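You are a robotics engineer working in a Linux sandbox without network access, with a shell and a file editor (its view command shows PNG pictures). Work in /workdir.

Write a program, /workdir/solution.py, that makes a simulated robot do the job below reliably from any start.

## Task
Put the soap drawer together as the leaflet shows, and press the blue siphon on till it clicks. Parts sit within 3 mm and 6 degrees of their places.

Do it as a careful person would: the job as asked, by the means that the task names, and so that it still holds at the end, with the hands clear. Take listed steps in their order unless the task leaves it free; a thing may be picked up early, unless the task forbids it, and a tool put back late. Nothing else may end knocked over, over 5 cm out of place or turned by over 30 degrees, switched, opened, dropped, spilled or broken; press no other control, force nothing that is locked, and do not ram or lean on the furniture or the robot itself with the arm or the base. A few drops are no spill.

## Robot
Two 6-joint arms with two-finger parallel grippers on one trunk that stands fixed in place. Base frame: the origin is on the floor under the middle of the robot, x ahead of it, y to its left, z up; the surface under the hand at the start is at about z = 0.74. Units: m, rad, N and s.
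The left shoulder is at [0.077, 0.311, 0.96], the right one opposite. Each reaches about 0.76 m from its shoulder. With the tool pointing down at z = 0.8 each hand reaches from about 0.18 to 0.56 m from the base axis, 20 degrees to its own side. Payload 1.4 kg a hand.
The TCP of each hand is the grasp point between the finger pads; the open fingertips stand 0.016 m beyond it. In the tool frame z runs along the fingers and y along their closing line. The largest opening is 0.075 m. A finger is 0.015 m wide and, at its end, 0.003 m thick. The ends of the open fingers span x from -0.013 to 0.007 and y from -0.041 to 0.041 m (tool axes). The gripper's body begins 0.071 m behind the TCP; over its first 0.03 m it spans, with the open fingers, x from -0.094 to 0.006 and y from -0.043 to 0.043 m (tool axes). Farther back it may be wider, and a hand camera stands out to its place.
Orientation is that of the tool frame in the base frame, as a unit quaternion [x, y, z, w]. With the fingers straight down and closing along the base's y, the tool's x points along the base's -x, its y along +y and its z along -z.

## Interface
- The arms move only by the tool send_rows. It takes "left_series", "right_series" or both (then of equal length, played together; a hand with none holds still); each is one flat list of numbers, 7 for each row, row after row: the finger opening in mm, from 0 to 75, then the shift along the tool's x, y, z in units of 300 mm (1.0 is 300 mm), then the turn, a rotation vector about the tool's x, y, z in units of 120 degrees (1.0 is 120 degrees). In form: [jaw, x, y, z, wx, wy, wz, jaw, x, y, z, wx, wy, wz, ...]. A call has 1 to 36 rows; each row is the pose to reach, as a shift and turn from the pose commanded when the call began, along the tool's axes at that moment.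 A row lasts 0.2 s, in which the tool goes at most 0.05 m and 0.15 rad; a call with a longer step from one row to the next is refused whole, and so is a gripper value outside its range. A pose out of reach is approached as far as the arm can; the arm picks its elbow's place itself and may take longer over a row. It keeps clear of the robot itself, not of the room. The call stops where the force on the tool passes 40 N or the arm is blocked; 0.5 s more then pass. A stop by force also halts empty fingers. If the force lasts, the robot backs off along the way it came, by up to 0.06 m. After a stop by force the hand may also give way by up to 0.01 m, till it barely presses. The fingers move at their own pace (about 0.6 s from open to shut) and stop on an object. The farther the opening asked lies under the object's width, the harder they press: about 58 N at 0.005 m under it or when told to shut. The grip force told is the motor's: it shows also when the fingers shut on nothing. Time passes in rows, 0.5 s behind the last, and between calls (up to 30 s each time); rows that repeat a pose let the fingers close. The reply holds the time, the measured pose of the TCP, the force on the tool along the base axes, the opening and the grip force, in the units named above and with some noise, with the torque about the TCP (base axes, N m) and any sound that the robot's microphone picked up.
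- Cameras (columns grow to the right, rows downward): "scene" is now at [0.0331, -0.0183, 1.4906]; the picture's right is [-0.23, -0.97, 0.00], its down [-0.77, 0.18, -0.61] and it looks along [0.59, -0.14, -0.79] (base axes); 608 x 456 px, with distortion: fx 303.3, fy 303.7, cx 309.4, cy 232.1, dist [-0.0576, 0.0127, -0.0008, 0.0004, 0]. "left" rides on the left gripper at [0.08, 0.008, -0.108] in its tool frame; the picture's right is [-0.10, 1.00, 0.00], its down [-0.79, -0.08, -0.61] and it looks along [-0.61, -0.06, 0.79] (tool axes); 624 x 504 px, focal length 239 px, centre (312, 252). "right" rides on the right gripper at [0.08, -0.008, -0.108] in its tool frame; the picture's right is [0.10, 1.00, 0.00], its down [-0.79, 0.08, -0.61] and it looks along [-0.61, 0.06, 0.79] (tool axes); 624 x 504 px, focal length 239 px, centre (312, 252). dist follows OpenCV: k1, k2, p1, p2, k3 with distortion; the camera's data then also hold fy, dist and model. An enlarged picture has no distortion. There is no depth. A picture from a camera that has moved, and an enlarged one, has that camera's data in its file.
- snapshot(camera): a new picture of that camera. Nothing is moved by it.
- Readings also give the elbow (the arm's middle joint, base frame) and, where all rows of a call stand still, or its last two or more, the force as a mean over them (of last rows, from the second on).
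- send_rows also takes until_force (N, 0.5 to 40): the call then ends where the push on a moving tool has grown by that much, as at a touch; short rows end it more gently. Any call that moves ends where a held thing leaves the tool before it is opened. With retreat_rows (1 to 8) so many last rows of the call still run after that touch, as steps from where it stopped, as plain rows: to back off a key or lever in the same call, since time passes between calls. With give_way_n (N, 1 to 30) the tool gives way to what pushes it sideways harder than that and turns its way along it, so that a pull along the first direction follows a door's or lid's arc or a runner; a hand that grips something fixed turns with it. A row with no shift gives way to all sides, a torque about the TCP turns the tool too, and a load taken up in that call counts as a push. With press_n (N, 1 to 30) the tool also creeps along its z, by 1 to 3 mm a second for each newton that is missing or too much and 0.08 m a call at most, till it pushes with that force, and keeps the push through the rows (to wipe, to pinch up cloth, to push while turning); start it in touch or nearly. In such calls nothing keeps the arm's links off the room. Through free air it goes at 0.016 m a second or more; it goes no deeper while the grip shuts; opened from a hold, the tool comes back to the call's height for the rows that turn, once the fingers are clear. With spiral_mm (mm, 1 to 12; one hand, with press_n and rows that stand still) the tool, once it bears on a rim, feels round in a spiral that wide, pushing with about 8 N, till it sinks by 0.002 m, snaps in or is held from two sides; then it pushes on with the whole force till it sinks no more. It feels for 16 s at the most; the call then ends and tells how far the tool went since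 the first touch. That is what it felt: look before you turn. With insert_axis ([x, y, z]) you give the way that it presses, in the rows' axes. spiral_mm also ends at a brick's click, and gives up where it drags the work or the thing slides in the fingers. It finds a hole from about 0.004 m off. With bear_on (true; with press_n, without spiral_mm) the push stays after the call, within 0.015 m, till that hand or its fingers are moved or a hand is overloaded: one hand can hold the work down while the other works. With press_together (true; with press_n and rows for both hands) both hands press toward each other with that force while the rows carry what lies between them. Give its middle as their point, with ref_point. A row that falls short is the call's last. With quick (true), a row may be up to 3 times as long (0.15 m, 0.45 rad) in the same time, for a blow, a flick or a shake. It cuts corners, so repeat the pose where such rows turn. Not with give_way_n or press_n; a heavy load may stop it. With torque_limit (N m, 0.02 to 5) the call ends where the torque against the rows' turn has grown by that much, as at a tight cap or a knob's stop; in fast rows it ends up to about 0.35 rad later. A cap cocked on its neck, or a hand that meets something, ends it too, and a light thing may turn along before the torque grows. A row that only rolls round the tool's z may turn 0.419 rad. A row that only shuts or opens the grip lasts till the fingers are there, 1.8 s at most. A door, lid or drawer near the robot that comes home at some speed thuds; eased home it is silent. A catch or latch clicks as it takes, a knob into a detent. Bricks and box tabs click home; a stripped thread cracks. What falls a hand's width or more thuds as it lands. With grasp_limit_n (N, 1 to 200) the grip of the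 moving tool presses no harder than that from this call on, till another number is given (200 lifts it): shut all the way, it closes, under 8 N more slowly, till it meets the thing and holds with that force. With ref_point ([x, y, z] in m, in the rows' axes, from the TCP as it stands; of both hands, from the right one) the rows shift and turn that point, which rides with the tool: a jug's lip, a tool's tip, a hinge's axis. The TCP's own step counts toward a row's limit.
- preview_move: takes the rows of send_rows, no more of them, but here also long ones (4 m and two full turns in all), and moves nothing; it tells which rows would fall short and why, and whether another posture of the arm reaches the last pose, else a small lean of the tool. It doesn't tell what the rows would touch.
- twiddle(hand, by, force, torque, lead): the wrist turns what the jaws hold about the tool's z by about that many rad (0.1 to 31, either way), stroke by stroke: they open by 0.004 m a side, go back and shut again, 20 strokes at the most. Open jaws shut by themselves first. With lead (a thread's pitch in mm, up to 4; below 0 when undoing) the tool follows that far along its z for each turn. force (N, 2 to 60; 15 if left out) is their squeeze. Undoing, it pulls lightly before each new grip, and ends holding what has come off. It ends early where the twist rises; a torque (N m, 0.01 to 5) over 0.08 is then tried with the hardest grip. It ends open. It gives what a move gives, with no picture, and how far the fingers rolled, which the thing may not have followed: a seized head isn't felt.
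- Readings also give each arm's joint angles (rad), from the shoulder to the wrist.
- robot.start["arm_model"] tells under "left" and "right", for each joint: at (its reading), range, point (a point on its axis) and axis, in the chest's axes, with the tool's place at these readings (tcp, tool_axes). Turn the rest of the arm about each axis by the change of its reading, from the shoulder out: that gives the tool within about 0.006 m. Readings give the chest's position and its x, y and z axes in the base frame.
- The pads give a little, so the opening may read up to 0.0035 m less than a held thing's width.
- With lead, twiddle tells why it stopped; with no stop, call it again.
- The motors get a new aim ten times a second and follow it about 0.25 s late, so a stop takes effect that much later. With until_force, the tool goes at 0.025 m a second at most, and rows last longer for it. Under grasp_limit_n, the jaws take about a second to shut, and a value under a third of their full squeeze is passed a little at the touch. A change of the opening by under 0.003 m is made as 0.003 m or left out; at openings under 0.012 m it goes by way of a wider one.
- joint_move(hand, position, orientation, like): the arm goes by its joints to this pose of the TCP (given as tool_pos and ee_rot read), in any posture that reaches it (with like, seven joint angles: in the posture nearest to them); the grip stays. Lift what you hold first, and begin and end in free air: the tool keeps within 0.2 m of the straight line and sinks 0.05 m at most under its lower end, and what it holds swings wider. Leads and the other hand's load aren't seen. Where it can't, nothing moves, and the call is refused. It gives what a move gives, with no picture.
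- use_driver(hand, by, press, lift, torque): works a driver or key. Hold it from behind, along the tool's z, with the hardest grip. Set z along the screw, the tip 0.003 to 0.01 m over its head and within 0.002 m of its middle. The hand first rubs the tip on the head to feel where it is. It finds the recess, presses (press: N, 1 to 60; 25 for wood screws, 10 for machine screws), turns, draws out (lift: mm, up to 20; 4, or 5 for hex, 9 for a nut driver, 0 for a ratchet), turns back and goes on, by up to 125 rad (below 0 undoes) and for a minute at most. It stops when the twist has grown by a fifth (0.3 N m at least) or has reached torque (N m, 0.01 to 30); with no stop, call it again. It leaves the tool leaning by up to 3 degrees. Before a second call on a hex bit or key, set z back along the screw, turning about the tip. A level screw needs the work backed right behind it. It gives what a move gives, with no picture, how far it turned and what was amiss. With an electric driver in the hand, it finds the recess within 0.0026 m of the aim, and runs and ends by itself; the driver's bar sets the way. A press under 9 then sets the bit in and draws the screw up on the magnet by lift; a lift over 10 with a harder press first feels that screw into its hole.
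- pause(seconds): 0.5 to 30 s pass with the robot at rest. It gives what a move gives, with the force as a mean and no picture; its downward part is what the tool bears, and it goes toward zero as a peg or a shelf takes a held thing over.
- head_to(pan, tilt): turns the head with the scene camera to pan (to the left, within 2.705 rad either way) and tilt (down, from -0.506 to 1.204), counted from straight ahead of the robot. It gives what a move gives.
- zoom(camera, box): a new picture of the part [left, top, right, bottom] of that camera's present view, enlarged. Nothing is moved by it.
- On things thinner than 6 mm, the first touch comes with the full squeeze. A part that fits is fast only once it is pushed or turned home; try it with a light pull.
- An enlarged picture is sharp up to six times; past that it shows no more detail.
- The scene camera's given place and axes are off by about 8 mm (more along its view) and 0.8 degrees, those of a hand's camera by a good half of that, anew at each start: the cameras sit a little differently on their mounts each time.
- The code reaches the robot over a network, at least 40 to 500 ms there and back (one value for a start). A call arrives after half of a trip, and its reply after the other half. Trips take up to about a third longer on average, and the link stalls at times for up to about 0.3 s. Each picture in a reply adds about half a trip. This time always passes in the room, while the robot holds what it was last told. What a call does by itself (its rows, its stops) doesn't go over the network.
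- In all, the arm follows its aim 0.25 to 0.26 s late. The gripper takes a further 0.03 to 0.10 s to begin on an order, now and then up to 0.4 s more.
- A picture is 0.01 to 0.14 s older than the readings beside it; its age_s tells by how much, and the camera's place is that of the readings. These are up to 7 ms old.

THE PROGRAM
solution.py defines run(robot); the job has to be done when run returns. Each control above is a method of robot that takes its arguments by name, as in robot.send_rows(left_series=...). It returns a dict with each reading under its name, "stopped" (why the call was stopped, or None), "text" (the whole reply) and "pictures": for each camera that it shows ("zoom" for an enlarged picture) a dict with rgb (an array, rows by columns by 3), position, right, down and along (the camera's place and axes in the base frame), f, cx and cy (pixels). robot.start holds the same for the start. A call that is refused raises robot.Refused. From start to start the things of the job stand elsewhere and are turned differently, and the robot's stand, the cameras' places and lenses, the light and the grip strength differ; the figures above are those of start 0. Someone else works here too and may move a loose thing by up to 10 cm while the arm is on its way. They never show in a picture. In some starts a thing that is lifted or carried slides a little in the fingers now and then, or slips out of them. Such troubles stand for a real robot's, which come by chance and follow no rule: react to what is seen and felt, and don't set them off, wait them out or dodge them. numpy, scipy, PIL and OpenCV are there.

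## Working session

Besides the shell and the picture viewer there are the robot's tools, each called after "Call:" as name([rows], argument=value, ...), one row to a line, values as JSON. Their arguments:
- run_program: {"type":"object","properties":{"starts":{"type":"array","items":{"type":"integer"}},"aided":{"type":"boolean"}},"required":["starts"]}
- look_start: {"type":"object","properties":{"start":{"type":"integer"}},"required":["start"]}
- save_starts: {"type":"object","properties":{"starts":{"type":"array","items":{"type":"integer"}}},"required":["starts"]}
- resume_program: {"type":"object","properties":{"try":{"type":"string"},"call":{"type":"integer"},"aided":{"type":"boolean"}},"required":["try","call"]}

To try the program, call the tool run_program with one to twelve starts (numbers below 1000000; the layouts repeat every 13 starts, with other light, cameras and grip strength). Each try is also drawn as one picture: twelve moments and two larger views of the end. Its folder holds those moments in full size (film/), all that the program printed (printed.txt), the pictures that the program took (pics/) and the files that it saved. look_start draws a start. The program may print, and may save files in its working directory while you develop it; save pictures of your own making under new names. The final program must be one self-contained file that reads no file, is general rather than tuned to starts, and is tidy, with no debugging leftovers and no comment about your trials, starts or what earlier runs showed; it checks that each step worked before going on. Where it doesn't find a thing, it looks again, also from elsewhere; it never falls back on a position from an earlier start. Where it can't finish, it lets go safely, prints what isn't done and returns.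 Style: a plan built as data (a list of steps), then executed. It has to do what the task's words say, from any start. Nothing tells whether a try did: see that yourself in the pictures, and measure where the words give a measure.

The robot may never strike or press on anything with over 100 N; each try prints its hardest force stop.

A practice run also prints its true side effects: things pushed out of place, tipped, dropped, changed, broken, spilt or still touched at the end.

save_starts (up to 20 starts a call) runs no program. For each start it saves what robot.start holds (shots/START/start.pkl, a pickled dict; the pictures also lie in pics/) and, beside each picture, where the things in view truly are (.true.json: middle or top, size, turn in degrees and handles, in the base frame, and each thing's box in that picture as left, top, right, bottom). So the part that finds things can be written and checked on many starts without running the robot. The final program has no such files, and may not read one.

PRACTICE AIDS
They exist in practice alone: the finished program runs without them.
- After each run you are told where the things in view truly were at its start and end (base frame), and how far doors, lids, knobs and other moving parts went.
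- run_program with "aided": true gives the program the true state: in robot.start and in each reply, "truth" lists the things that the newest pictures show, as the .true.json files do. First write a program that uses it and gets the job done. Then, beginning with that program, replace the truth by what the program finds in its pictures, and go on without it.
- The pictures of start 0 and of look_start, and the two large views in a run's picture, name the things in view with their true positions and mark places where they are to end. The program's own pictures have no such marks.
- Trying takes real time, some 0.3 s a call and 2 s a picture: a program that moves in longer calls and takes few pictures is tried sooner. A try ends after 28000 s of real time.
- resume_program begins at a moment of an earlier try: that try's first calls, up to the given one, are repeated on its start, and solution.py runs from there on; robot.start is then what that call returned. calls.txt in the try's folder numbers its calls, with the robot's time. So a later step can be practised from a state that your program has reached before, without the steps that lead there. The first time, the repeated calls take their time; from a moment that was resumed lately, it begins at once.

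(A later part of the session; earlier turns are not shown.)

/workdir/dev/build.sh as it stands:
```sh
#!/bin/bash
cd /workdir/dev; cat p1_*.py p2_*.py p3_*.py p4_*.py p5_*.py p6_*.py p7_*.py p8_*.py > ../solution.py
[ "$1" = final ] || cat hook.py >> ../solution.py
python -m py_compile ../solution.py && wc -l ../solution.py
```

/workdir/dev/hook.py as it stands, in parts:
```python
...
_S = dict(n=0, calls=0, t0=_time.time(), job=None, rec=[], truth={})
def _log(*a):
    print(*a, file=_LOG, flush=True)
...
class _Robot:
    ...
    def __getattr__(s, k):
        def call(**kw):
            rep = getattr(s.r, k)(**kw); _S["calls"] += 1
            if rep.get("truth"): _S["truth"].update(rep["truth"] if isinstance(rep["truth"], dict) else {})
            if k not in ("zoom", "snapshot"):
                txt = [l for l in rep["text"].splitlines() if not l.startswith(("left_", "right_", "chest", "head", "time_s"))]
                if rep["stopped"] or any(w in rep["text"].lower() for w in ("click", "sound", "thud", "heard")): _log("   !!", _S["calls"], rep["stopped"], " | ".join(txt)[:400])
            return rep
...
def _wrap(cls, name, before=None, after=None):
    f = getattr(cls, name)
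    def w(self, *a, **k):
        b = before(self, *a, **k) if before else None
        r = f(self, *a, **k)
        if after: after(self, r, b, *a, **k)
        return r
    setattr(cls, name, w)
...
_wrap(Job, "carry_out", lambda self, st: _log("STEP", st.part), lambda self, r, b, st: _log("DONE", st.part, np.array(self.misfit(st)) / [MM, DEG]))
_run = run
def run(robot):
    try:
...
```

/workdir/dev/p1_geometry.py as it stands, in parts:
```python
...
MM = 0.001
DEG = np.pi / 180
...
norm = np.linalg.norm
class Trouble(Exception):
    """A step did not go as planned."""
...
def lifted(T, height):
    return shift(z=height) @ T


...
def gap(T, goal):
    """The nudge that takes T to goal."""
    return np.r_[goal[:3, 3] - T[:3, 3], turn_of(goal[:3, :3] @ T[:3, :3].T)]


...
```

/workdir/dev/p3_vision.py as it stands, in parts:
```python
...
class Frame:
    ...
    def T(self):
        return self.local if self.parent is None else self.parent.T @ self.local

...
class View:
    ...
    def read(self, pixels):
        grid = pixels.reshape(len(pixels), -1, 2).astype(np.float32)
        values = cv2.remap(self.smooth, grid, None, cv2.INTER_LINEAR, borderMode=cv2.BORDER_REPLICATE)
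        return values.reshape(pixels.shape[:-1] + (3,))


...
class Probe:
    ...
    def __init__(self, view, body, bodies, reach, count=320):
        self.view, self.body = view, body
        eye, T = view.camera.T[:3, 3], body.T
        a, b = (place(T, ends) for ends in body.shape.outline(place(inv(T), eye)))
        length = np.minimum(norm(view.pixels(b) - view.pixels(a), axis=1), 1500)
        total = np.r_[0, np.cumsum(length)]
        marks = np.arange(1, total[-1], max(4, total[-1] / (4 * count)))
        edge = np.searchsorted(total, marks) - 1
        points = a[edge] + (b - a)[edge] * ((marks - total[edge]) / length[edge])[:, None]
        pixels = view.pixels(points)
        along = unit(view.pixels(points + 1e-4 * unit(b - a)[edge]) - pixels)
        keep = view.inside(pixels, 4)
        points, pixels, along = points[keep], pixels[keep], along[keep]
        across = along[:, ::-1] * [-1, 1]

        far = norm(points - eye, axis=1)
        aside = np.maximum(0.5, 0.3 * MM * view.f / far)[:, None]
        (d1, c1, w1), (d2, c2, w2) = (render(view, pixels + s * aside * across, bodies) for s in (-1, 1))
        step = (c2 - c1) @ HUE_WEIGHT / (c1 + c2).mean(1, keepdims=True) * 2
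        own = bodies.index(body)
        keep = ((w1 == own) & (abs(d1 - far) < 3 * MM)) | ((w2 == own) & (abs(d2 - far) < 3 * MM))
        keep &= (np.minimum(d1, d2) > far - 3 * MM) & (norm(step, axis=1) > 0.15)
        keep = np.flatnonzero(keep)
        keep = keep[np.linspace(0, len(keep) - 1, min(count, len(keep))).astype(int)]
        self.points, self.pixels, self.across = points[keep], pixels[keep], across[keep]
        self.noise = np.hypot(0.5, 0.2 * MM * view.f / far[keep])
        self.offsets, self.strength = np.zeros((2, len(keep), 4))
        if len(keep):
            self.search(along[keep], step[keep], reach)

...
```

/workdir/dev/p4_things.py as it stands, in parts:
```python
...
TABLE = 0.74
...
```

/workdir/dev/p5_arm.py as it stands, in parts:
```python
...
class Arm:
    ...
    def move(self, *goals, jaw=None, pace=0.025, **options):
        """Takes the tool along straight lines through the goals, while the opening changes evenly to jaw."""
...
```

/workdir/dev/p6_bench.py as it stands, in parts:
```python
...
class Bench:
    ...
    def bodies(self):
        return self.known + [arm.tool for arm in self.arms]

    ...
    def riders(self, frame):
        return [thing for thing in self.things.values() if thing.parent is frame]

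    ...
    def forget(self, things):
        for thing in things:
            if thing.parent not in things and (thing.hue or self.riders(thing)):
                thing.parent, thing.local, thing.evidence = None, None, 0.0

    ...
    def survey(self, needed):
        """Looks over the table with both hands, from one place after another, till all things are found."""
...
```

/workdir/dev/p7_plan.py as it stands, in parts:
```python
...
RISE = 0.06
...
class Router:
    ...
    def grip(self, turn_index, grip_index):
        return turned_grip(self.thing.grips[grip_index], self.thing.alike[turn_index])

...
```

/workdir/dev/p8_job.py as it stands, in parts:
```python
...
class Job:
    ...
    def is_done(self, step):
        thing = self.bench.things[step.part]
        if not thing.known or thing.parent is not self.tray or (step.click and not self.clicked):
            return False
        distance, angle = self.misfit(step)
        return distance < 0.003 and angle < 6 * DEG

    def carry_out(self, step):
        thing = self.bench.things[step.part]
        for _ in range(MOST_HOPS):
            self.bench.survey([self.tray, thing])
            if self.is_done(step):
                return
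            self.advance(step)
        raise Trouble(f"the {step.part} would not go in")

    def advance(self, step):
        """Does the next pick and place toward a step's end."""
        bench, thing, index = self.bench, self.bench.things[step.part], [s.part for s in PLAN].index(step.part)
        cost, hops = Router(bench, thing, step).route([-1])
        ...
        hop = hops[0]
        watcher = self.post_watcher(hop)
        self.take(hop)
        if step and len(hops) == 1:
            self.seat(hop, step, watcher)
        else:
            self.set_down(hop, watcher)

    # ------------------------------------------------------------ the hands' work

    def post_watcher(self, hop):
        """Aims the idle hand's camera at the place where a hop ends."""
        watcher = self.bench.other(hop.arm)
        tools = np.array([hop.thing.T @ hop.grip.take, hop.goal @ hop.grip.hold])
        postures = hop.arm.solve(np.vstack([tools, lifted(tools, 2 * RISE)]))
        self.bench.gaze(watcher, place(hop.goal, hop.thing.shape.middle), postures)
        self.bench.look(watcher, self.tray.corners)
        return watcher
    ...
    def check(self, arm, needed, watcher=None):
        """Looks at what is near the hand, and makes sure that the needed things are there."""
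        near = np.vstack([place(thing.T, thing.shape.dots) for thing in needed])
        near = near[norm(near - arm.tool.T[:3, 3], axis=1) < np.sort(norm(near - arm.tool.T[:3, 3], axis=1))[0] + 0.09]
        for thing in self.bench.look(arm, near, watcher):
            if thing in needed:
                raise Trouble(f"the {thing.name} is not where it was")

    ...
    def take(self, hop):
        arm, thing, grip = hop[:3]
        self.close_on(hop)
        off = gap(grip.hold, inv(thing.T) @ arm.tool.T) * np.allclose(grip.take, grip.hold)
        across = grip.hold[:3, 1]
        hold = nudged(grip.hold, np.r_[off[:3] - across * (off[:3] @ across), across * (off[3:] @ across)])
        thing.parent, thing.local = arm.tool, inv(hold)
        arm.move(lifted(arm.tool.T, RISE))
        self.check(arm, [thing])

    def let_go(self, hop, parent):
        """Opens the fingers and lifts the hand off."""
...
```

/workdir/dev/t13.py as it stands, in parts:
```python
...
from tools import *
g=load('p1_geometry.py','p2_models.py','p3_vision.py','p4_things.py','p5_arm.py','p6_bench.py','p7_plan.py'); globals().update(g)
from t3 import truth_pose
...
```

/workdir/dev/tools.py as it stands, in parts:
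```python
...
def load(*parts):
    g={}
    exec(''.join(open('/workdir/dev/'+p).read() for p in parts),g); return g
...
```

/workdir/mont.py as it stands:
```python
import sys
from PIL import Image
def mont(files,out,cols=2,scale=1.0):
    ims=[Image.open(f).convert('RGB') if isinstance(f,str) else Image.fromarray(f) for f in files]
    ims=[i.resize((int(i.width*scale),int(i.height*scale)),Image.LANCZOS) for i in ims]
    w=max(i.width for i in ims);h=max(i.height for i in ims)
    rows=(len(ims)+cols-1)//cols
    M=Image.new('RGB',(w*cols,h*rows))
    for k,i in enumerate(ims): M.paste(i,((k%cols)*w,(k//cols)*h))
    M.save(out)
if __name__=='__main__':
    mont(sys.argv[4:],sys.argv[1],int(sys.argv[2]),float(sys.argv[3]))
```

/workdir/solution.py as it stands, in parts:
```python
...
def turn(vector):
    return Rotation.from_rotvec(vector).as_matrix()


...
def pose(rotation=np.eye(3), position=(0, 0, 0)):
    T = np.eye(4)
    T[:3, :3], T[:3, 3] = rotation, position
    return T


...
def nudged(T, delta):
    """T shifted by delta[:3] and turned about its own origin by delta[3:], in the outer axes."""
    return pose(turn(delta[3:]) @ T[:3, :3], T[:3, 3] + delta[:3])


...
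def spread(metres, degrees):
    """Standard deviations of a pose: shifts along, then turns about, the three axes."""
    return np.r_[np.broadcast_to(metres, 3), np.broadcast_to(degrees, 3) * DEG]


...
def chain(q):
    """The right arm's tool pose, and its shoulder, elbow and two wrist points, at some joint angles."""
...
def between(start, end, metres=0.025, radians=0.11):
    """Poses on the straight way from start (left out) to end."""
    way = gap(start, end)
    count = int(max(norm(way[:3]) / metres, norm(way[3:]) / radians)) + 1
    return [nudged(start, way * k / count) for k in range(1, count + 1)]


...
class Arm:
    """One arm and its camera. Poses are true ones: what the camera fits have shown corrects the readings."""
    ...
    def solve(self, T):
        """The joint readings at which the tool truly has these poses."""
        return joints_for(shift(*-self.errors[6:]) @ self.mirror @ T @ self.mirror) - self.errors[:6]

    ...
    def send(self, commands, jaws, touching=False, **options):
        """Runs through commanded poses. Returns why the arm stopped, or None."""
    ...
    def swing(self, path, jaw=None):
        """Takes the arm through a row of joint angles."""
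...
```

View /tmp/a.png

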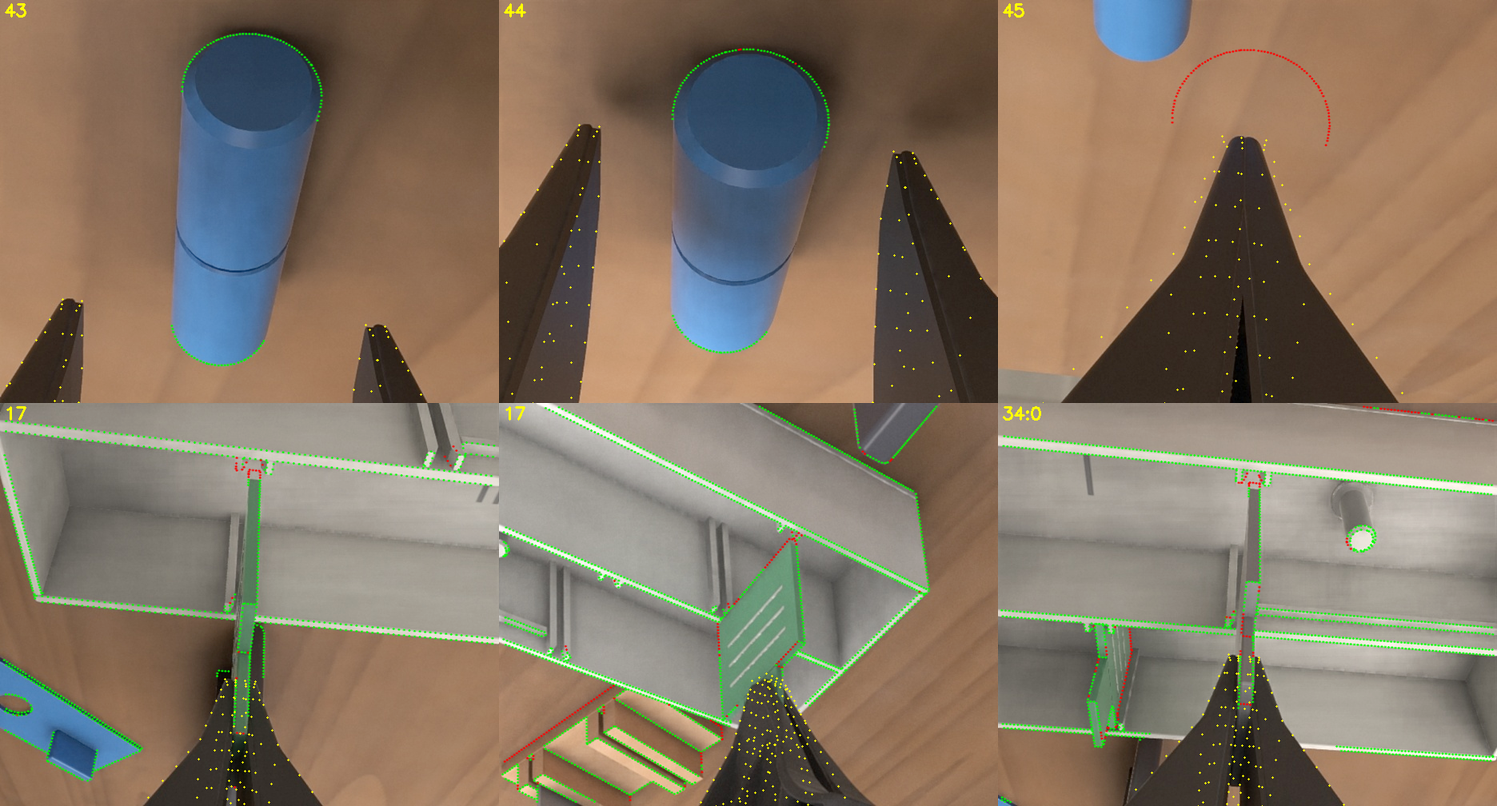

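```bash
cd /workdir/dev; python - <<'EOF'
def sub(p,a,b):
    s=open(p).read(); assert a in s,(p,a); open(p,'w').write(s.replace(a,b,1))
sub('p3_vision.py','''        own = bodies.index(body)
        keep = ((w1 == own) & (abs(d1 - far) < 3 * MM)) | ((w2 == own) & (abs(d2 - far) < 3 * MM))
        keep &= (np.minimum(d1, d2) > far - 3 * MM) & (norm(step, axis=1) > 0.15)
''','''        own, slack = bodies.index(body), 3 * MM if len(body.shape.first) > 1 else 15 * MM
        keep = ((w1 == own) & (abs(d1 - far) < slack)) | ((w2 == own) & (abs(d2 - far) < slack))
        keep &= (np.minimum(d1, d2) > far - slack) & (norm(step, axis=1) > 0.15)
''')
sub('p8_job.py','''            self.bench.survey([self.tray, thing])
            if self.is_done(step):
                return
            self.advance(step)
''','''            self.bench.survey([self.tray, thing])
            if self.is_done(step):
                return
            try:
                self.advance(step)
            except Trouble as trouble:
                print(f"{step.part}: {trouble}")
                self.recover()
''')
sub('p8_job.py','''    # ------------------------------------------------------------ the hands' work
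''','''    def recover(self):
        """Frees and raises the hands after a mishap."""
        for arm in self.bench.arms:
            for thing in self.bench.riders(arm.tool):
                if arm.opening > 1:
                    raise Trouble("still holding")
                self.bench.forget([thing])
            if arm.tool.T[2, 3] < TABLE + 0.13:
                arm.grip(min(75, arm.opening + 14))
                arm.move(lifted(arm.tool.T, 0.03))

    # ------------------------------------------------------------ the hands' work
''')
sub('p8_job.py','''        arm.move(lifted(arm.tool.T, RISE))
        self.check(arm, [thing])

    def let_go''','''        if arm.move(lifted(arm.tool.T, RISE)):
            raise Trouble(f"the {thing.name} did not come along")
        self.check(arm, [thing])

    def let_go''')
sub('hook.py','''if not l.startswith(("left_", "right_", "chest", "head", "time_s"))]''','''if not l.startswith(("left", "right", "chest", "head", "time_s"))]''')
sub('hook.py','''_log("   !!", _S["calls"], rep["stopped"], " | ".join(txt)[:400])''','''_log("   !!", _S["calls"], " | ".join(txt)[:300])''')
sub('hook.py','''_run = run
''','''_wrap(Job, "recover", lambda self: _log("RECOVER", _sys.exc_info()[1]))
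_run = run
''')
EOF
./build.sh
```

```text
1582 ../solution.py
```

Call:
run_program(starts=[0])

```text
start 0: the program ran to its end; ended at 426 s after 462 calls; force stops 2, the hardest at 48 N; side effects: none; picture: runs/015_start0/film.png
truly, at the start (base frame, m): soap drawer tray middle [0.547, 0.024, 0.767], turned 6.0 degrees; liquid gauge middle [0.497, -0.138, 0.785], turned -105.0 degrees; drawer divider middle [0.482, -0.197, 0.785], turned -105.0 degrees; softener cover middle [0.56, 0.213, 0.752], turned -48.0 degrees; drawer front middle [0.448, 0.189, 0.779], turned 1.0 degrees; siphon middle [0.371, -0.315, 0.749], turned 98.0 degrees; slotted block middle [0.49, -0.166, 0.753], turned -105.0 degrees
truly, at the end (base frame, m): soap drawer tray middle [0.406, 0.001, 0.767], turned 2.0 degrees; liquid gauge middle [0.459, 0.032, 0.781], turned 2.0 degrees; drawer divider middle [0.392, -0.02, 0.796], turned -161.0 degrees; softener cover middle [0.56, 0.213, 0.752], turned -48.0 degrees; drawer front middle [0.448, 0.189, 0.779], turned 1.0 degrees; siphon middle [0.371, -0.315, 0.749], turned 98.0 degrees; slotted block middle [0.49, -0.166, 0.753], turned -105.0 degrees
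divider: the divider is not where it was
EXC Trouble('the divider is nowhere to be seen')
```

```bash
cd /workdir; sed -n '/STEP siphon/,$p' runs/015_start0/log.txt | cut -c1-210
```

```text
(no output)
```

```bash
cd /workdir; sed -n '/STEP divider/,$p' runs/015_start0/log.txt | cut -c1-200 | head -60
```

```text
STEP divider
  table#24 c100 known ['tr', 'bl', 'ga', 'di', 'co', 'fr', 'si']
  look#25 c103 l tool[0.7 0.6 -0.5 0.2 -0.2 0.2] tr0.74/640 bl0.71/242 ga0.73/103 di0.56/17 co0.86/100 fr0.88/142
close_on c103 t91 divider/right lean 10>9 w3 from [ 483. -195.  748.] to [406. -26. 743.]
  look#26 c106 r tool[1.3 1.4 2.1 0.4 -0.6 -0.1] tr0.92/86 bl0.80/564 ga0.52/12 di0.56/274 si0.86/41
  look#27 c108 r tool[-0.0 0.2 -0.1 0.0 -0.1 0.0] bl0.86/320 di0.48/178
  look#28 c110 r tool[0.0 0.1 0.0 -0.1 -0.1 0.0] bl0.87/320 di0.55/210
   send c111 r n2 jaw2.1 read-cmd[0.6 0.3 -0.9 -0.0 0.1 0.1] F[-1.4 -0.4 -0.8]
  look#29 c113 r tool[-0.1 -0.1 -1.3 -0.0 -0.0 -0.0] bl0.88/320 di0.59/151 slid[-0.2 -0.0 -0.1 0.2 -0.1 -0.5]
seat c113 t110 
  look#30 c118 r tool[2.4 -1.6 -0.6 -0.4 0.1 -0.1] tr0.90/781 bl0.77/330 ga0.76/236 di0.68/299 co0.85/81 fr0.72/11 si0.88/43 slid[-1.0 -0.4 1.9 0.4 -1.6 0.4] seat[3.6 -1.8 75.1 0.7 -0.8 -0.9]
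  look#31 c121 r tool[-0.1 -0.2 0.1 0.1 -0.0 -0.0] tr0.91/483 ga0.78/249 di0.59/262 bl0.79/274 si0.86/24 slid[-0.5 -0.1 0.5 0.1 -0.4 0.1] seat[-0.7 0.9 56.5 0.4 -0.2 -0.3]
  look#32 c124 r tool[0.0 -0.1 -0.6 -0.0 -0.0 0.1] tr0.92/473 ga0.77/251 di0.58/266 bl0.78/263 si0.87/22 slid[-0.3 0.1 0.1 -0.0 -0.2 0.0] seat[-0.2 2.0 54.9 0.3 0.1 -0.2]
  look#33 c127 r tool[-0.1 0.1 -0.2 0.0 -0.0 0.0] tr0.91/471 ga0.76/254 di0.57/267 bl0.78/263 si0.87/22 slid[0.0 0.0 0.0 -0.0 -0.0 -0.0] seat[-0.3 2.0 54.7 0.3 0.1 -0.2]
  look#34 c130 r tool[-0.1 0.0 0.1 0.0 -0.1 0.0] tr0.91/473 ga0.77/254 di0.58/268 bl0.77/265 si0.87/28 slid[0.0 0.0 -0.1 -0.0 -0.0 -0.0] seat[-0.7 1.7 54.7 0.4 0.2 -0.1]
  look#35 c133 r tool[0.1 -0.1 -0.2 0.0 0.1 -0.0] tr0.91/476 ga0.78/253 di0.58/268 bl0.77/269 si0.89/37 slid[-0.2 0.0 0.1 -0.0 -0.1 0.0] seat[-0.7 0.2 54.9 0.0 0.1 0.0]
   send c134 r n4 jaw2.1 read-cmd[-0.2 -0.3 1.7 -0.2 0.1 0.1] F[-1.9 -1.6 -0.4]
  look#36 c136 r tool[0.1 0.1 0.6 0.0 0.0 -0.0] tr0.90/501 ga0.79/246 di0.57/235 bl0.77/200 si0.84/22 slid[-0.3 0.1 0.3 -0.1 -0.1 -0.0] seat[-0.3 0.4 46.0 -0.1 0.3 0.1]
   send c137 r n7 jaw2.1 read-cmd[0.2 -0.8 3.1 -0.0 0.0 0.2] F[-0.2 -1.1  0.8]
  look#37 c139 r tool[-0.0 -0.1 0.5 -0.2 -0.0 0.0] tr0.90/573 ga0.81/158 di0.46/87 co0.88/106 slid[2.9 0.0 6.4 0.1 0.7 -0.1] seat[0.1 -2.8 0.9 -0.8 -0.1 0.2]
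   send c140 r n2 jaw2.1 read-cmd[0.0 -2.3 1.1 -0.7 -0.1 0.1] F[ 0.7 -0.3  0. ]
  look#38 c142 r tool[-0.1 -0.0 -0.4 -0.1 -0.0 0.1] tr0.90/572 ga0.82/156 di0.44/78 co0.88/100 slid[0.1 -0.0 -0.3 -0.1 0.0 -0.0] seat[-0.1 -3.1 -0.9 -0.8 -0.0 0.2]
let_go c142 t134 
   send c143 r n2 jaw17.1 read-cmd[0.1 -1.9 0.9 -0.6 -0.2 0.1] F[1.1 0.6 0.4]
  look#39 c145 r tool[-0.0 0.1 -0.3 0.1 -0.0 -0.0] tr0.87/165 ga0.55/24 di0.51/149
  table#40 c153 known ['tr', 'bl', 'ga', 'di', 'co', 'fr', 'si']
  look#41 c156 l tool[0.5 -0.2 0.1 0.1 -0.1 0.1] tr0.74/640 bl0.67/251 ga0.73/108 di0.44/73 co0.84/96 fr0.88/138
close_on c156 t145 divider/right lean 9>9 w3 from [408. -34. 742.] to [407. -27. 743.]
  look#42 c159 r tool[1.2 -0.3 0.1 -0.4 0.0 0.1] tr0.84/462 bl0.63/51 ga0.52/31 di0.37/253 co0.85/61
  look#43 c161 r tool[0.1 -0.1 0.0 -0.1 -0.0 -0.0] tr0.84/142 ga0.41/25 di0.40/215 LOST gauge
  look#44 c163 r tool[-0.0 0.0 -0.0 -0.1 0.0 0.0] tr0.84/128 di0.42/223
   send c164 r n2 jaw2.1 read-cmd[0.4 0.3 0.5 -0.1 -0.1 0.1] F[ 0.  -0.2  1.8]
  look#45 c166 r tool[0.0 -0.1 -0.8 -0.1 0.0 -0.1] tr0.88/208 ga0.69/132 di0.56/150 slid[-0.3 -0.3 -0.0 0.3 -0.2 -0.7] seat[0.1 -4.3 55.8 -0.0 -0.3 1.2]
seat c166 t162 
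  look#46 c170 r tool[3.8 -1.1 -0.5 -0.3 0.7 0.3] tr0.88/657 bl0.77/326 ga0.74/254 di0.61/316 co0.86/78 fr0.74/32 si0.88/35 slid[-0.8 -0.7 -0.0 0.6 -0.5 0.9] seat[2.2 0.7 77.1 0.5 -0.3 -0.4]
  look#47 c173 r tool[-0.0 -0.0 0.2 -0.0 -0.2 0.0] tr0.92/463 ga0.77/247 di0.60/264 bl0.78/288 si0.90/41 slid[0.2 -0.2 0.4 0.3 0.3 0.2] seat[-1.6 -1.5 58.1 -0.1 -0.1 -0.5]
  look#48 c176 r tool[-0.3 0.3 -0.0 -0.0 0.0 0.1] tr0.92/434 ga0.76/247 di0.60/265 bl0.78/282 si0.89/39 slid[0.6 -0.3 0.0 0.3 0.5 0.1] seat[-1.2 -2.1 55.3 -0.6 -0.3 -0.3]
  look#49 c179 r tool[-0.3 0.3 0.1 -0.1 -0.0 0.1] tr0.91/476 ga0.75/247 di0.56/262 bl0.76/281 si0.86/25 slid[-0.2 0.0 0.1 -0.0 -0.1 0.1] seat[0.7 0.2 55.5 -0.4 -0.3 -0.4]
  look#50 c182 r tool[-0.1 0.0 -0.5 -0.1 -0.0 -0.0] tr0.90/432 ga0.76/252 di0.55/265 bl0.77/279 si0.89/37 slid[-0.0 0.0 0.2 0.0 0.1 0.1] seat[-1.8 -2.6 53.4 -0.7 0.1 -0.2]
  look#51 c185 r tool[0.0 -0.1 -0.2 -0.0 0.1 0.1] tr0.90/448 ga0.76/252 di0.60/263 bl0.77/281 si0.89/38 slid[0.3 -0.0 -0.0 -0.0 0.2 0.1] seat[-0.7 -1.9 54.8 -0.5 0.0 -0.3]
   send c186 r n4 jaw2.1 read-cmd[-0.4 -1.2 2.4 -0.4 -0.1 0.0] F[0.1 1.  0.4]
  look#52 c188 r tool[0.1 -0.1 0.9 0.1 -0.1 -0.0] tr0.90/479 ga0.78/236 di0.58/230 bl0.75/265 si0.87/30 slid[-0.2 0.1 -0.0 -0.2 -0.1 0.0] seat[-0.5 -2.7 47.4 -0.2 0.0 -0.1]
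  look#53 c191 r tool[0.0 -0.2 -0.8 -0.2 0.1 0.0] tr0.90/438 ga0.77/249 di0.55/266 bl0.77/280 si0.90/38 slid[-0.2 -0.0 0.1 0.1 -0.1 0.0] seat[-0.0 -2.3 53.1 -0.2 -0.1 -0.2]
  look#54 c194 r tool[0.3 -0.2 0.0 0.0 -0.0 -0.1] tr0.90/448 ga0.76/245 di0.57/261 bl0.77/289 si0.85/27 slid[0.0 -0.0 -0.2 0.1 -0.1 -0.0] seat[1.2 -1.4 56.3 0.1 -0.2 -0.1]
  look#55 c197 r tool[0.3 -0.4 0.3 0.0 0.0 -0.1] tr0.90/449 ga0.77/246 di0.58/262 bl0.77/292 si0.85/27 slid[0.0 0.0 -0.0 -0.0 0.0 -0.1] seat[1.3 -1.3 56.4 0.1 -0.2 -0.1]
  look#56 c200 r tool[-0.3 0.4 -0.1 0.0 -0.1 0.1] tr0.90/446 ga0.77/249 di0.56/266 bl0.77/283 si0.89/39 slid[0.1 -0.0 0.0 0.0 0.0 0.0] seat[-1.7 -0.4 55.8 0.2 0.1 0.1]
  look#57 c203 r tool[0.0 -0.1 0.5 0.1 0.0 -0.0] tr0.91/482 ga0.77/243 di0.59/257 bl0.76/288 si0.87/29 slid[-0.0 0.0 -0.1 -0.0 -0.1 -0.0] seat[-0.3 0.8 58.1 0.4 -0.1 0.0]
   send c204 r n5 jaw2.1 read-cmd[-0.9 -0.5 4.9 0.3 -0.0 0.2] F[1.8 0.5 8.3]
  look#58 c206 r tool[-0.2 0.4 0.6 0.1 -0.1 -0.0] tr0.89/460 ga0.78/242 di0.59/240 bl0.74/270 si0.87/31 slid[-0.1 0.0 0.2 -0.0 0.0 0.0] seat[-1.6 -0.1 49.2 0.4 -0.1 0.0]
  look#59 c209 r tool[-0.1 0.0 -0.7 -0.1 0.1 0.1] tr0.91/438 ga0.76/249 di0.57/262 bl0.78/285 si0.87/30 slid[-0.1 -0.0 -0.1 0.0 -0.1 -0.0] seat[-1.6 -0.6 56.2 0.2 0.1 0.0]
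  look#60 c212 r tool[0.0 0.1 0.2 -0.0 0.1 0.0] tr0.91/476 ga0.77/247 di0.59/263 bl0.77/287 si0.88/30 slid[0.1 0.1 -0.1 -0.1 -0.0 -0.0] seat[-0.4 0.3 57.0 0.4 0.1 0.0]
  look#61 c215 r tool[-0.2 0.1 -0.2 -0.0 -0.0 -0.0] tr0.90/449 ga0.78/247 di0.58/263 bl0.77/283 si0.89/39 slid[-0.0 -0.0 0.1 0.1 0.1 -0.0] seat[-1.2 -0.4 56.2 0.1 0.2 0.1]
  look#62 c218 r tool[-0.1 0.1 -0.0 0.0 0.0 0.1] tr0.91/451 ga0.78/246 di0.58/264 bl0.77/283 si0.90/39 slid[0.0 -0.0 -0.0 0.0 -0.0 -0.0] seat[-1.2 -0.5 56.2 0.1 0.2 0.1]
   send c219 r n5 jaw2.1 read-cmd[0.0 -0.9 -0.1 -0.2 -0.1 -0.2] F[-1.5 -0.5  0.1]
  look#63 c221 r tool[0.3 -0.3 0.4 -0.0 -0.1 -0.0] tr0.89/498 ga0.77/230 di0.53/215 bl0.76/241 si0.85/26 slid[-0.3 -0.0 0.2 -0.1 -0.2 0.1] seat[0.7 -2.8 44.2 -0.1 -0.1 -0.5]
   send c222 r n7 jaw2.1 read-cmd[0.5 -1.4 1.3 0.0 -0.2 -0.3] F[-0.4  0.4  0.4]
  look#64 c224 r tool[-0.1 -0.3 -0.1 -0.1 -0.2 -0.1] tr0.89/564 ga0.80/154 di0.36/98 co0.86/121 slid[-0.2 0.1 0.1 -0.0 -0.3 0.2] seat[1.1 -3.3 5.2 0.2 -0.3 -0.8]
   send c225 r n3 jaw2.1 read-cmd[0.5 -1.4 1.7 -0.2 -0.1 -0.5] F[-0.4 -0.7  0.6]
  look#65 c227 r tool[0.3 -0.6 -0.0 0.1 -0.1 -0.1] tr0.90/585 ga0.81/146 di0.26/109 co0.87/121 slid[0.0 0.0 -0.3 -0.0 -0.2 0.1] seat[0.9 -3.8 0.0 0.1 -0.1 -0.9]
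let_go c227 t206 
```

```bash
cd /workdir/dev; python rv.py 015_start0 35 37 39 44 -c 3; cat > e7.py <<'EOF'

import pickle
def run(robot):
    rng=np.random.default_rng(1); out=[]
    for side,T in (("right",pose(turn([0,0,1.2])@turn([0,np.pi-.15,0]),(0.42,-0.03,0.92))),("left",pose(turn([0,0,-.4])@turn([0,np.pi-.5,0]),(0.5,0.22,0.92)))):
        arm=Arm(robot,side); arm.swing([arm.solve(T)]); q0=arm.angles
        P=lambda q:arm.mirror@chain(q)[0]@arm.mirror
        def go(mode,qs):
            arm.send([P(q) for q in qs],[75]*len(qs),touching=True); out.append((side,mode,np.array(qs),arm.angles,arm.reading,P(qs[-1]),arm.reply[side+"_contact_force"]))
        d=np.array([1,-1,-1,1,1,1.])
        for mode in ("plain","long","same","degauss"):
            for k in range(14):
                q=arm.solve(nudged(P(q0),rng.normal(size=6)*spread(.0015,.3)))
                go(mode,{"plain":[q,q],"long":[q]*8,"same":[q+.012*d,q+.012*d,q+.006*d,q,q],"degauss":[q+a*d for a in (.012,.012,-.009,-.009,.006,.006,-.004,-.004,.002,.002,0,0)]}[mode])
        go("home",between(P(q0),P(q0)) and [q0])
        arm.swing([arm.solve(pose(turn([0,np.pi,0]),(0.26,-0.46*arm.mirror[1,1],0.97)))])
    pickle.dump(out,open("data.pkl","wb"))
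EOF
cat p1_*.py p2_*.py p3_*.py p4_*.py p5_*.py e7.py > ../solution.py
```

```text
(no output)
```

View /tmp/a.png

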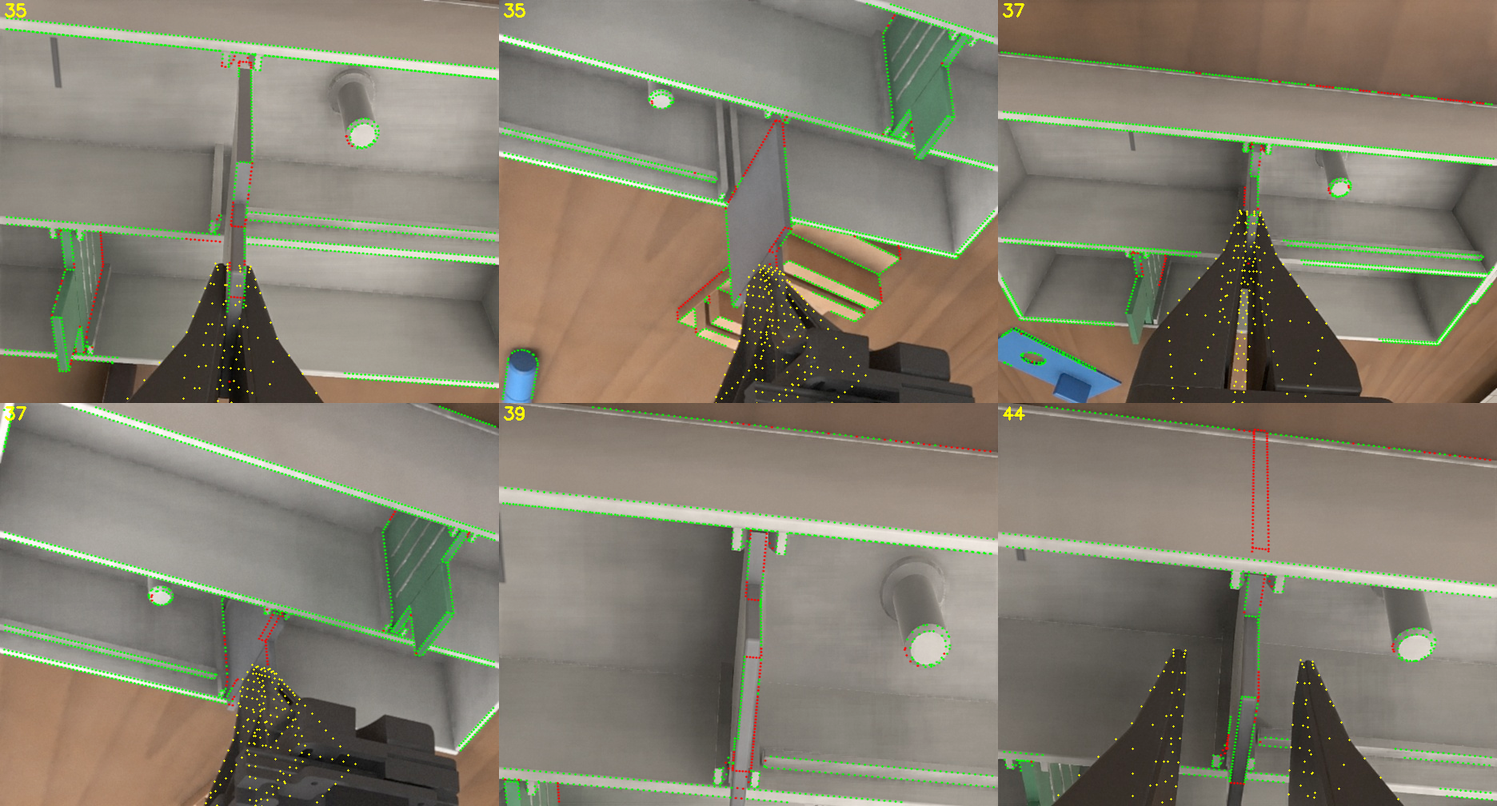

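Call:
run_program(starts=[0], aided=true)

```text
start 0: the program ran to its end; ended at 231 s after 118 calls; force stops 0; side effects: none; picture: runs/016_start0/film.png
truly, at the start (base frame, m): soap drawer tray middle [0.547, 0.024, 0.767], turned 6.0 degrees; liquid gauge middle [0.497, -0.138, 0.785], turned -105.0 degrees; drawer divider middle [0.482, -0.197, 0.785], turned -105.0 degrees; softener cover middle [0.56, 0.213, 0.752], turned -48.0 degrees; drawer front middle [0.448, 0.189, 0.779], turned 1.0 degrees; siphon middle [0.371, -0.315, 0.749], turned 98.0 degrees; slotted block middle [0.49, -0.166, 0.753], turned -105.0 degrees
truly, at the end (base frame, m): soap drawer tray middle [0.547, 0.024, 0.767], turned 6.0 degrees; liquid gauge middle [0.497, -0.138, 0.785], turned -105.0 degrees; drawer divider middle [0.482, -0.197, 0.785], turned -105.0 degrees; softener cover middle [0.56, 0.213, 0.752], turned -48.0 degrees; drawer front middle [0.448, 0.189, 0.779], turned 1.0 degrees; siphon middle [0.371, -0.315, 0.749], turned 98.0 degrees; slotted block middle [0.49, -0.166, 0.753], turned -105.0 degrees
```

```bash
cd /workdir/dev; cat > t14.py <<'EOF'
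from rv import *
D=pickle.load(open('../runs/016_start0/data.pkl','rb'))
np.set_printoptions(precision=2)
for side in('right','left'):
  for mode in ("plain","long","same","degauss"):
    L=[d for d in D if d[0]==side and d[1]==mode]
    e=np.array([gap(d[5],d[4]) for d in L])/([MM]*3+[DEG]*3); eq=np.array([d[3]-d[2][-1] for d in L])*1e3
    print(side,mode,'mean',e.mean(0),'sd',e.std(0),'| q mean',eq.mean(0).round(1),'sd',eq.std(0).round(1))
L=[d for d in D if d[0]=='right' and d[1] in('plain',)]
for a,b in zip(L,L[1:]): print(((b[2][-1]-a[3])*1e3).round(0),((b[3]-b[2][-1])*1e3).round(1))
EOF
python t14.py; python rv.py 015_start0 35:1 30:2 -s 1.3 -c 2 -g 1
```

```text
right plain mean [-0.39 -0.08 -0.7  -0.26  0.44  0.18] sd [0.62 0.43 1.28 0.25 0.28 0.14] | q mean [  0.1   9.6 -13.6  13.1  -1.5  -2.9] sd [1.4 6.  6.1 5.9 2.7 3.2]
right long mean [-0.2   0.31 -0.22 -0.16  0.31  0.2 ] sd [0.71 0.57 1.03 0.2  0.27 0.19] | q mean [  0.5   8.  -12.9  11.   -1.6  -2.9] sd [1.1 3.  4.1 4.5 3.  3.7]
right same mean [-1.11 -0.34  0.9  -0.28  0.2   0.  ] sd [0.39 0.38 0.49 0.11 0.12 0.1 ] | q mean [ 1.5  2.  -6.7 10.5  1.9  1.2] sd [1.2 3.1 5.  3.6 2.1 2.2]
right degauss mean [-0.55  0.12 -0.03 -0.18  0.34  0.26] sd [0.44 0.33 0.68 0.12 0.1  0.11] | q mean [  0.6   6.7 -11.4  11.5  -1.8  -3.7] sd [1.  2.3 5.2 4.1 1.4 1.9]
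left plain mean [ 0.18  0.3  -0.75 -0.1   0.01  0.04] sd [0.75 0.41 0.93 0.18 0.24 0.16] | q mean [-1.5  0.9  1.8 -2.9 -2.   0.1] sd [1.7 2.6 3.7 5.  4.4 2.6]
left long mean [-0.02 -0.   -0.86 -0.09 -0.04  0.06] sd [0.75 0.59 1.   0.13 0.31 0.16] | q mean [-0.5 -0.3  4.2 -5.  -1.1  1.2] sd [1.3 2.7 4.1 5.9 2.3 2.8]
left same mean [-0.22  0.12  0.4   0.01 -0.13  0.3 ] sd [0.36 0.45 0.45 0.13 0.11 0.12] | q mean [ 0.5 -3.3  3.8 -3.2  3.1  4.8] sd [1.6 1.8 2.4 2.8 3.  2. ]
left degauss mean [ 0.69  0.06 -0.55 -0.11 -0.01  0.07] sd [0.48 0.35 0.61 0.12 0.07 0.1 ] | q mean [-1.   2.5 -1.2 -1.9 -1.5  1.1] sd [1.2 1.8 3.6 2.3 2.4 1.4]
[ -0. -19.  32. -22.  -1.   2.] [  1.1  16.8 -19.7  17.7   0.6   0. ]
[ -3. -23.  36. -28.  -2.   2.] [  0.1  16.2 -20.3  22.1   1.3  -1.1]
[-0. -6.  1. -4. -3. -6.] [  2.6   6.6 -12.6  11.5   2.9   2.6]
[ -1. -32.  58. -35.   2.   2.] [  1.6  18.1 -24.3  24.1  -0.3  -1.2]
[-13.   9. -21. -11. -13. -11.] [  1.8   3.6 -10.2   9.8   3.    1.5]
[  7. -25.  44. -25.  13.  12.] [  0.5  10.3 -12.2  15.7  -2.8  -7.3]
[-1.  3. -9. -3. -1.  6.] [ -2.    5.3 -11.6  10.8  -2.5  -6.3]
[  6.  16. -28.  13.   4.  10.] [ -1.    6.3 -13.4   9.7  -4.1  -5.2]
[ -3. -29.  48. -33.   6.  -1.] [  0.7  11.5 -13.5  15.2  -4.8  -2.3]
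[ 4.  2.  2. -8.  5.  8.] [-1.9  1.7 -4.9  7.1 -5.3 -6.8]
[-0.  2.  3. -8. -4.  5.] [ -0.6   6.7 -12.9  10.1   0.   -4.5]
[  3. -24.  32. -20.   4.  13.] [ -1.9  15.  -15.9  13.5  -3.2  -7.2]
[  0. -20.  22. -17.  10.   3.] [ -0.1  17.3 -19.5  15.9  -3.4  -0.5]
```

View /tmp/a.png

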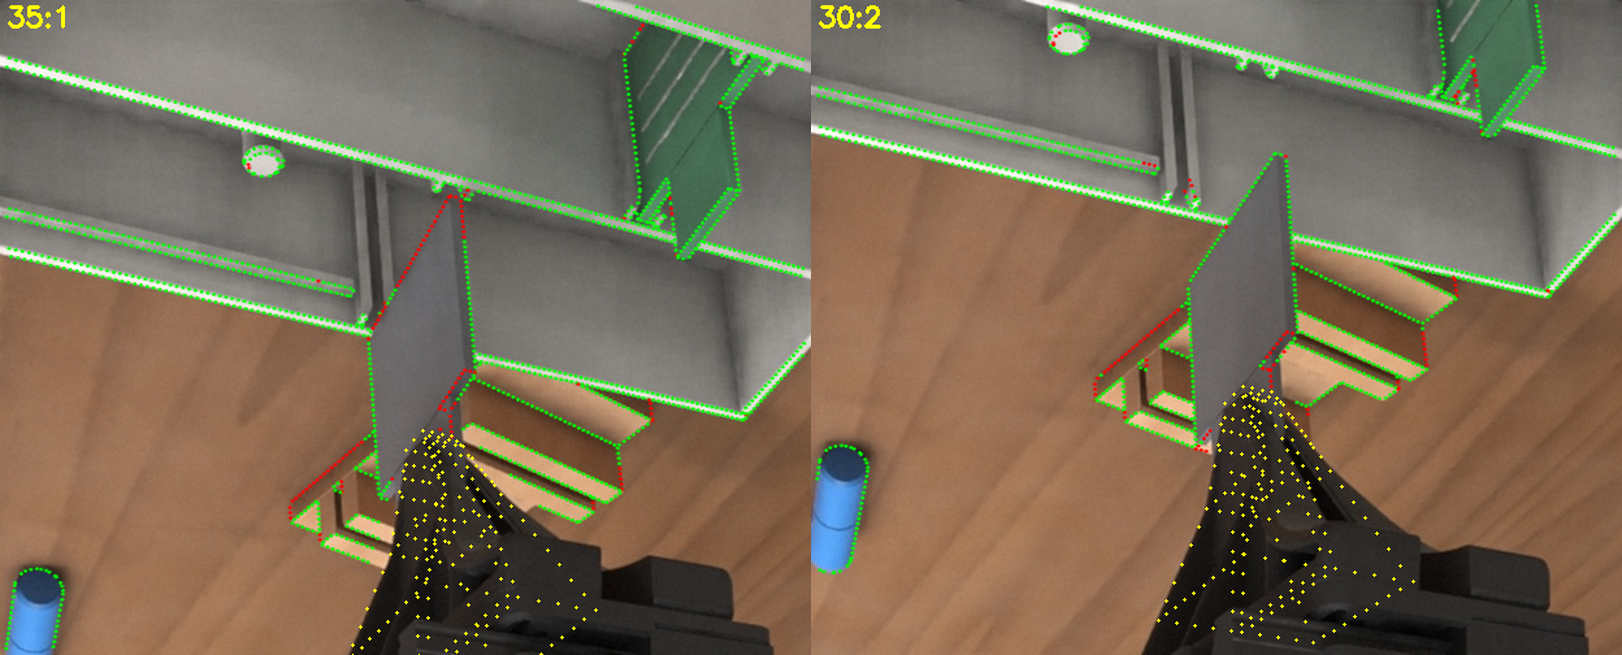

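```bash
cd /workdir/dev; cat > e7.py <<'EOF'

import pickle
def run(robot):
    rng=np.random.default_rng(1); out=[]
    for side,T in (("right",pose(turn([0,0,1.2])@turn([0,np.pi-.15,0]),(0.42,-0.03,0.90))),("right",pose(turn([0,0,.4])@turn([0,np.pi-.3,0]),(0.36,-0.15,0.87))),("left",pose(turn([0,0,-.4])@turn([0,np.pi-.6,0]),(0.55,0.2,0.9)))):
        arm=Arm(robot,side); arm.reply=robot.pause(seconds=.5); arm.command=arm.reading; arm.swing([arm.solve(T)]); q0=arm.angles
        P=lambda q:arm.mirror@chain(q)[0]@arm.mirror
        def go(mode,Ts):
            arm.send(Ts,[75]*len(Ts),touching=True); out.append((side+str(T[0,3]),mode,gap(Ts[-1],arm.reading)))
        for mode in ("up","upside","upside_slow","wobble"):
            for k in range(8):
                G=nudged(P(q0),rng.normal(size=6)*spread(.001,.25)); d=np.array([.012,0,0,0,.02,.02]); U=lambda h,a=0:P(arm.solve(lifted(G,h))+a*d)
                w=np.array([.6,-.7,-.7,1,1,1.])
                go(mode,{"up":[U(.012),U(.012),U(.006),G,G],"upside":[U(.012,1),U(.012,1),U(.006,.3),G,G],"upside_slow":[U(.012,1),U(.012,1),U(.008,.5),U(.005,.2),U(.003),U(.0015),G,G],
                  "wobble":[P(arm.solve(lifted(G,h))+a*w) for h,a in ((.008,.014),(.008,.014),(.007,-.01),(.006,-.01),(.005,.007),(.004,.007),(.003,-.004),(.002,-.004),(.001,.002),(0,0),(0,0))]}[mode])
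                go(mode+"+",[U(-.003),U(-.006),U(-.006)])
        arm.swing([arm.solve(pose(turn([0,np.pi,0]),(0.26,-0.46*arm.mirror[1,1],0.97)))])
    pickle.dump(out,open("data.pkl","wb"))
EOF
cat p1_*.py p2_*.py p3_*.py p4_*.py p5_*.py e7.py > ../solution.py
cat > t14.py <<'EOF'
from tools import *
D=pickle.load(open(glob.glob('../runs/017*/data.pkl')[0],'rb'))
np.set_printoptions(precision=2); U=np.array([1e-3]*3+[np.pi/180]*3)
for side in sorted({d[0] for d in D}):
  for mode in ("up","upside","upside_slow","wobble"):
    a,b=(np.array([d[2] for d in D if d[0]==side and d[1]==m])/U for m in(mode,mode+'+'))
    print(side,mode,'sd',a.std(0),'then',(b-a).mean(0),(b-a).std(0)[:3])
EOF
```

```text
(no output)
```

Call:
run_program(starts=[0], aided=true)

```text
start 0: the program ran to its end; ended at 332 s after 201 calls; force stops 0; side effects: none; picture: runs/017_start0/film.png
truly, at the start (base frame, m): soap drawer tray middle [0.547, 0.024, 0.767], turned 6.0 degrees; liquid gauge middle [0.497, -0.138, 0.785], turned -105.0 degrees; drawer divider middle [0.482, -0.197, 0.785], turned -105.0 degrees; softener cover middle [0.56, 0.213, 0.752], turned -48.0 degrees; drawer front middle [0.448, 0.189, 0.779], turned 1.0 degrees; siphon middle [0.371, -0.315, 0.749], turned 98.0 degrees; slotted block middle [0.49, -0.166, 0.753], turned -105.0 degrees
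truly, at the end (base frame, m): soap drawer tray middle [0.547, 0.024, 0.767], turned 6.0 degrees; liquid gauge middle [0.497, -0.138, 0.785], turned -105.0 degrees; drawer divider middle [0.482, -0.197, 0.785], turned -105.0 degrees; softener cover middle [0.56, 0.213, 0.752], turned -48.0 degrees; drawer front middle [0.448, 0.189, 0.779], turned 1.0 degrees; siphon middle [0.371, -0.315, 0.749], turned 98.0 degrees; slotted block middle [0.49, -0.166, 0.753], turned -105.0 degrees
```

```bash
cd /workdir/dev; python t14.py
```

```text
left0.55 up sd [0.28 0.39 0.42 0.15 0.15 0.11] then [-0.26  0.07 -0.24  0.02  0.04  0.  ] [0.44 0.38 0.55]
left0.55 upside sd [0.25 0.42 0.56 0.16 0.1  0.08] then [-0.07  0.21 -0.21 -0.08  0.07 -0.  ] [0.56 0.55 0.87]
left0.55 upside_slow sd [0.22 0.28 0.53 0.14 0.13 0.12] then [-0.1  -0.21  0.3  -0.04 -0.03 -0.09] [0.52 0.35 0.67]
left0.55 wobble sd [0.39 0.24 0.9  0.13 0.09 0.07] then [ 0.29 -0.05  1.06 -0.02 -0.03  0.01] [0.5  0.36 0.99]
right0.36 up sd [0.33 0.38 0.39 0.16 0.08 0.18] then [-0.04 -0.07 -0.1  -0.03  0.02 -0.02] [0.34 0.32 0.45]
right0.36 upside sd [0.27 0.38 0.36 0.19 0.16 0.08] then [ 0.13 -0.17 -0.06  0.04  0.02 -0.01] [0.37 0.45 0.46]
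right0.36 upside_slow sd [0.38 0.35 0.3  0.1  0.16 0.11] then [ 0.09 -0.02  0.14 -0.03 -0.01  0.03] [0.46 0.47 0.34]
right0.36 wobble sd [0.24 0.32 0.45 0.12 0.1  0.14] then [ 0.3   0.03  0.06  0.02 -0.02 -0.02] [0.29 0.32 0.51]
right0.42 up sd [0.41 0.39 1.19 0.17 0.16 0.23] then [-0.1   0.1   0.36  0.02 -0.04  0.03] [0.29 0.39 0.32]
right0.42 upside sd [0.33 0.44 0.61 0.16 0.17 0.11] then [ 0.01 -0.25  0.19  0.    0.   -0.02] [0.5  0.38 0.66]
right0.42 upside_slow sd [0.39 0.34 1.05 0.14 0.14 0.13] then [-0.06 -0.07  0.1   0.03 -0.05 -0.01] [0.51 0.47 0.93]
right0.42 wobble sd [0.36 0.47 0.96 0.11 0.15 0.15] then [-0.15 -0.2   0.28 -0.01  0.05 -0.02] [0.35 0.45 0.75]
```

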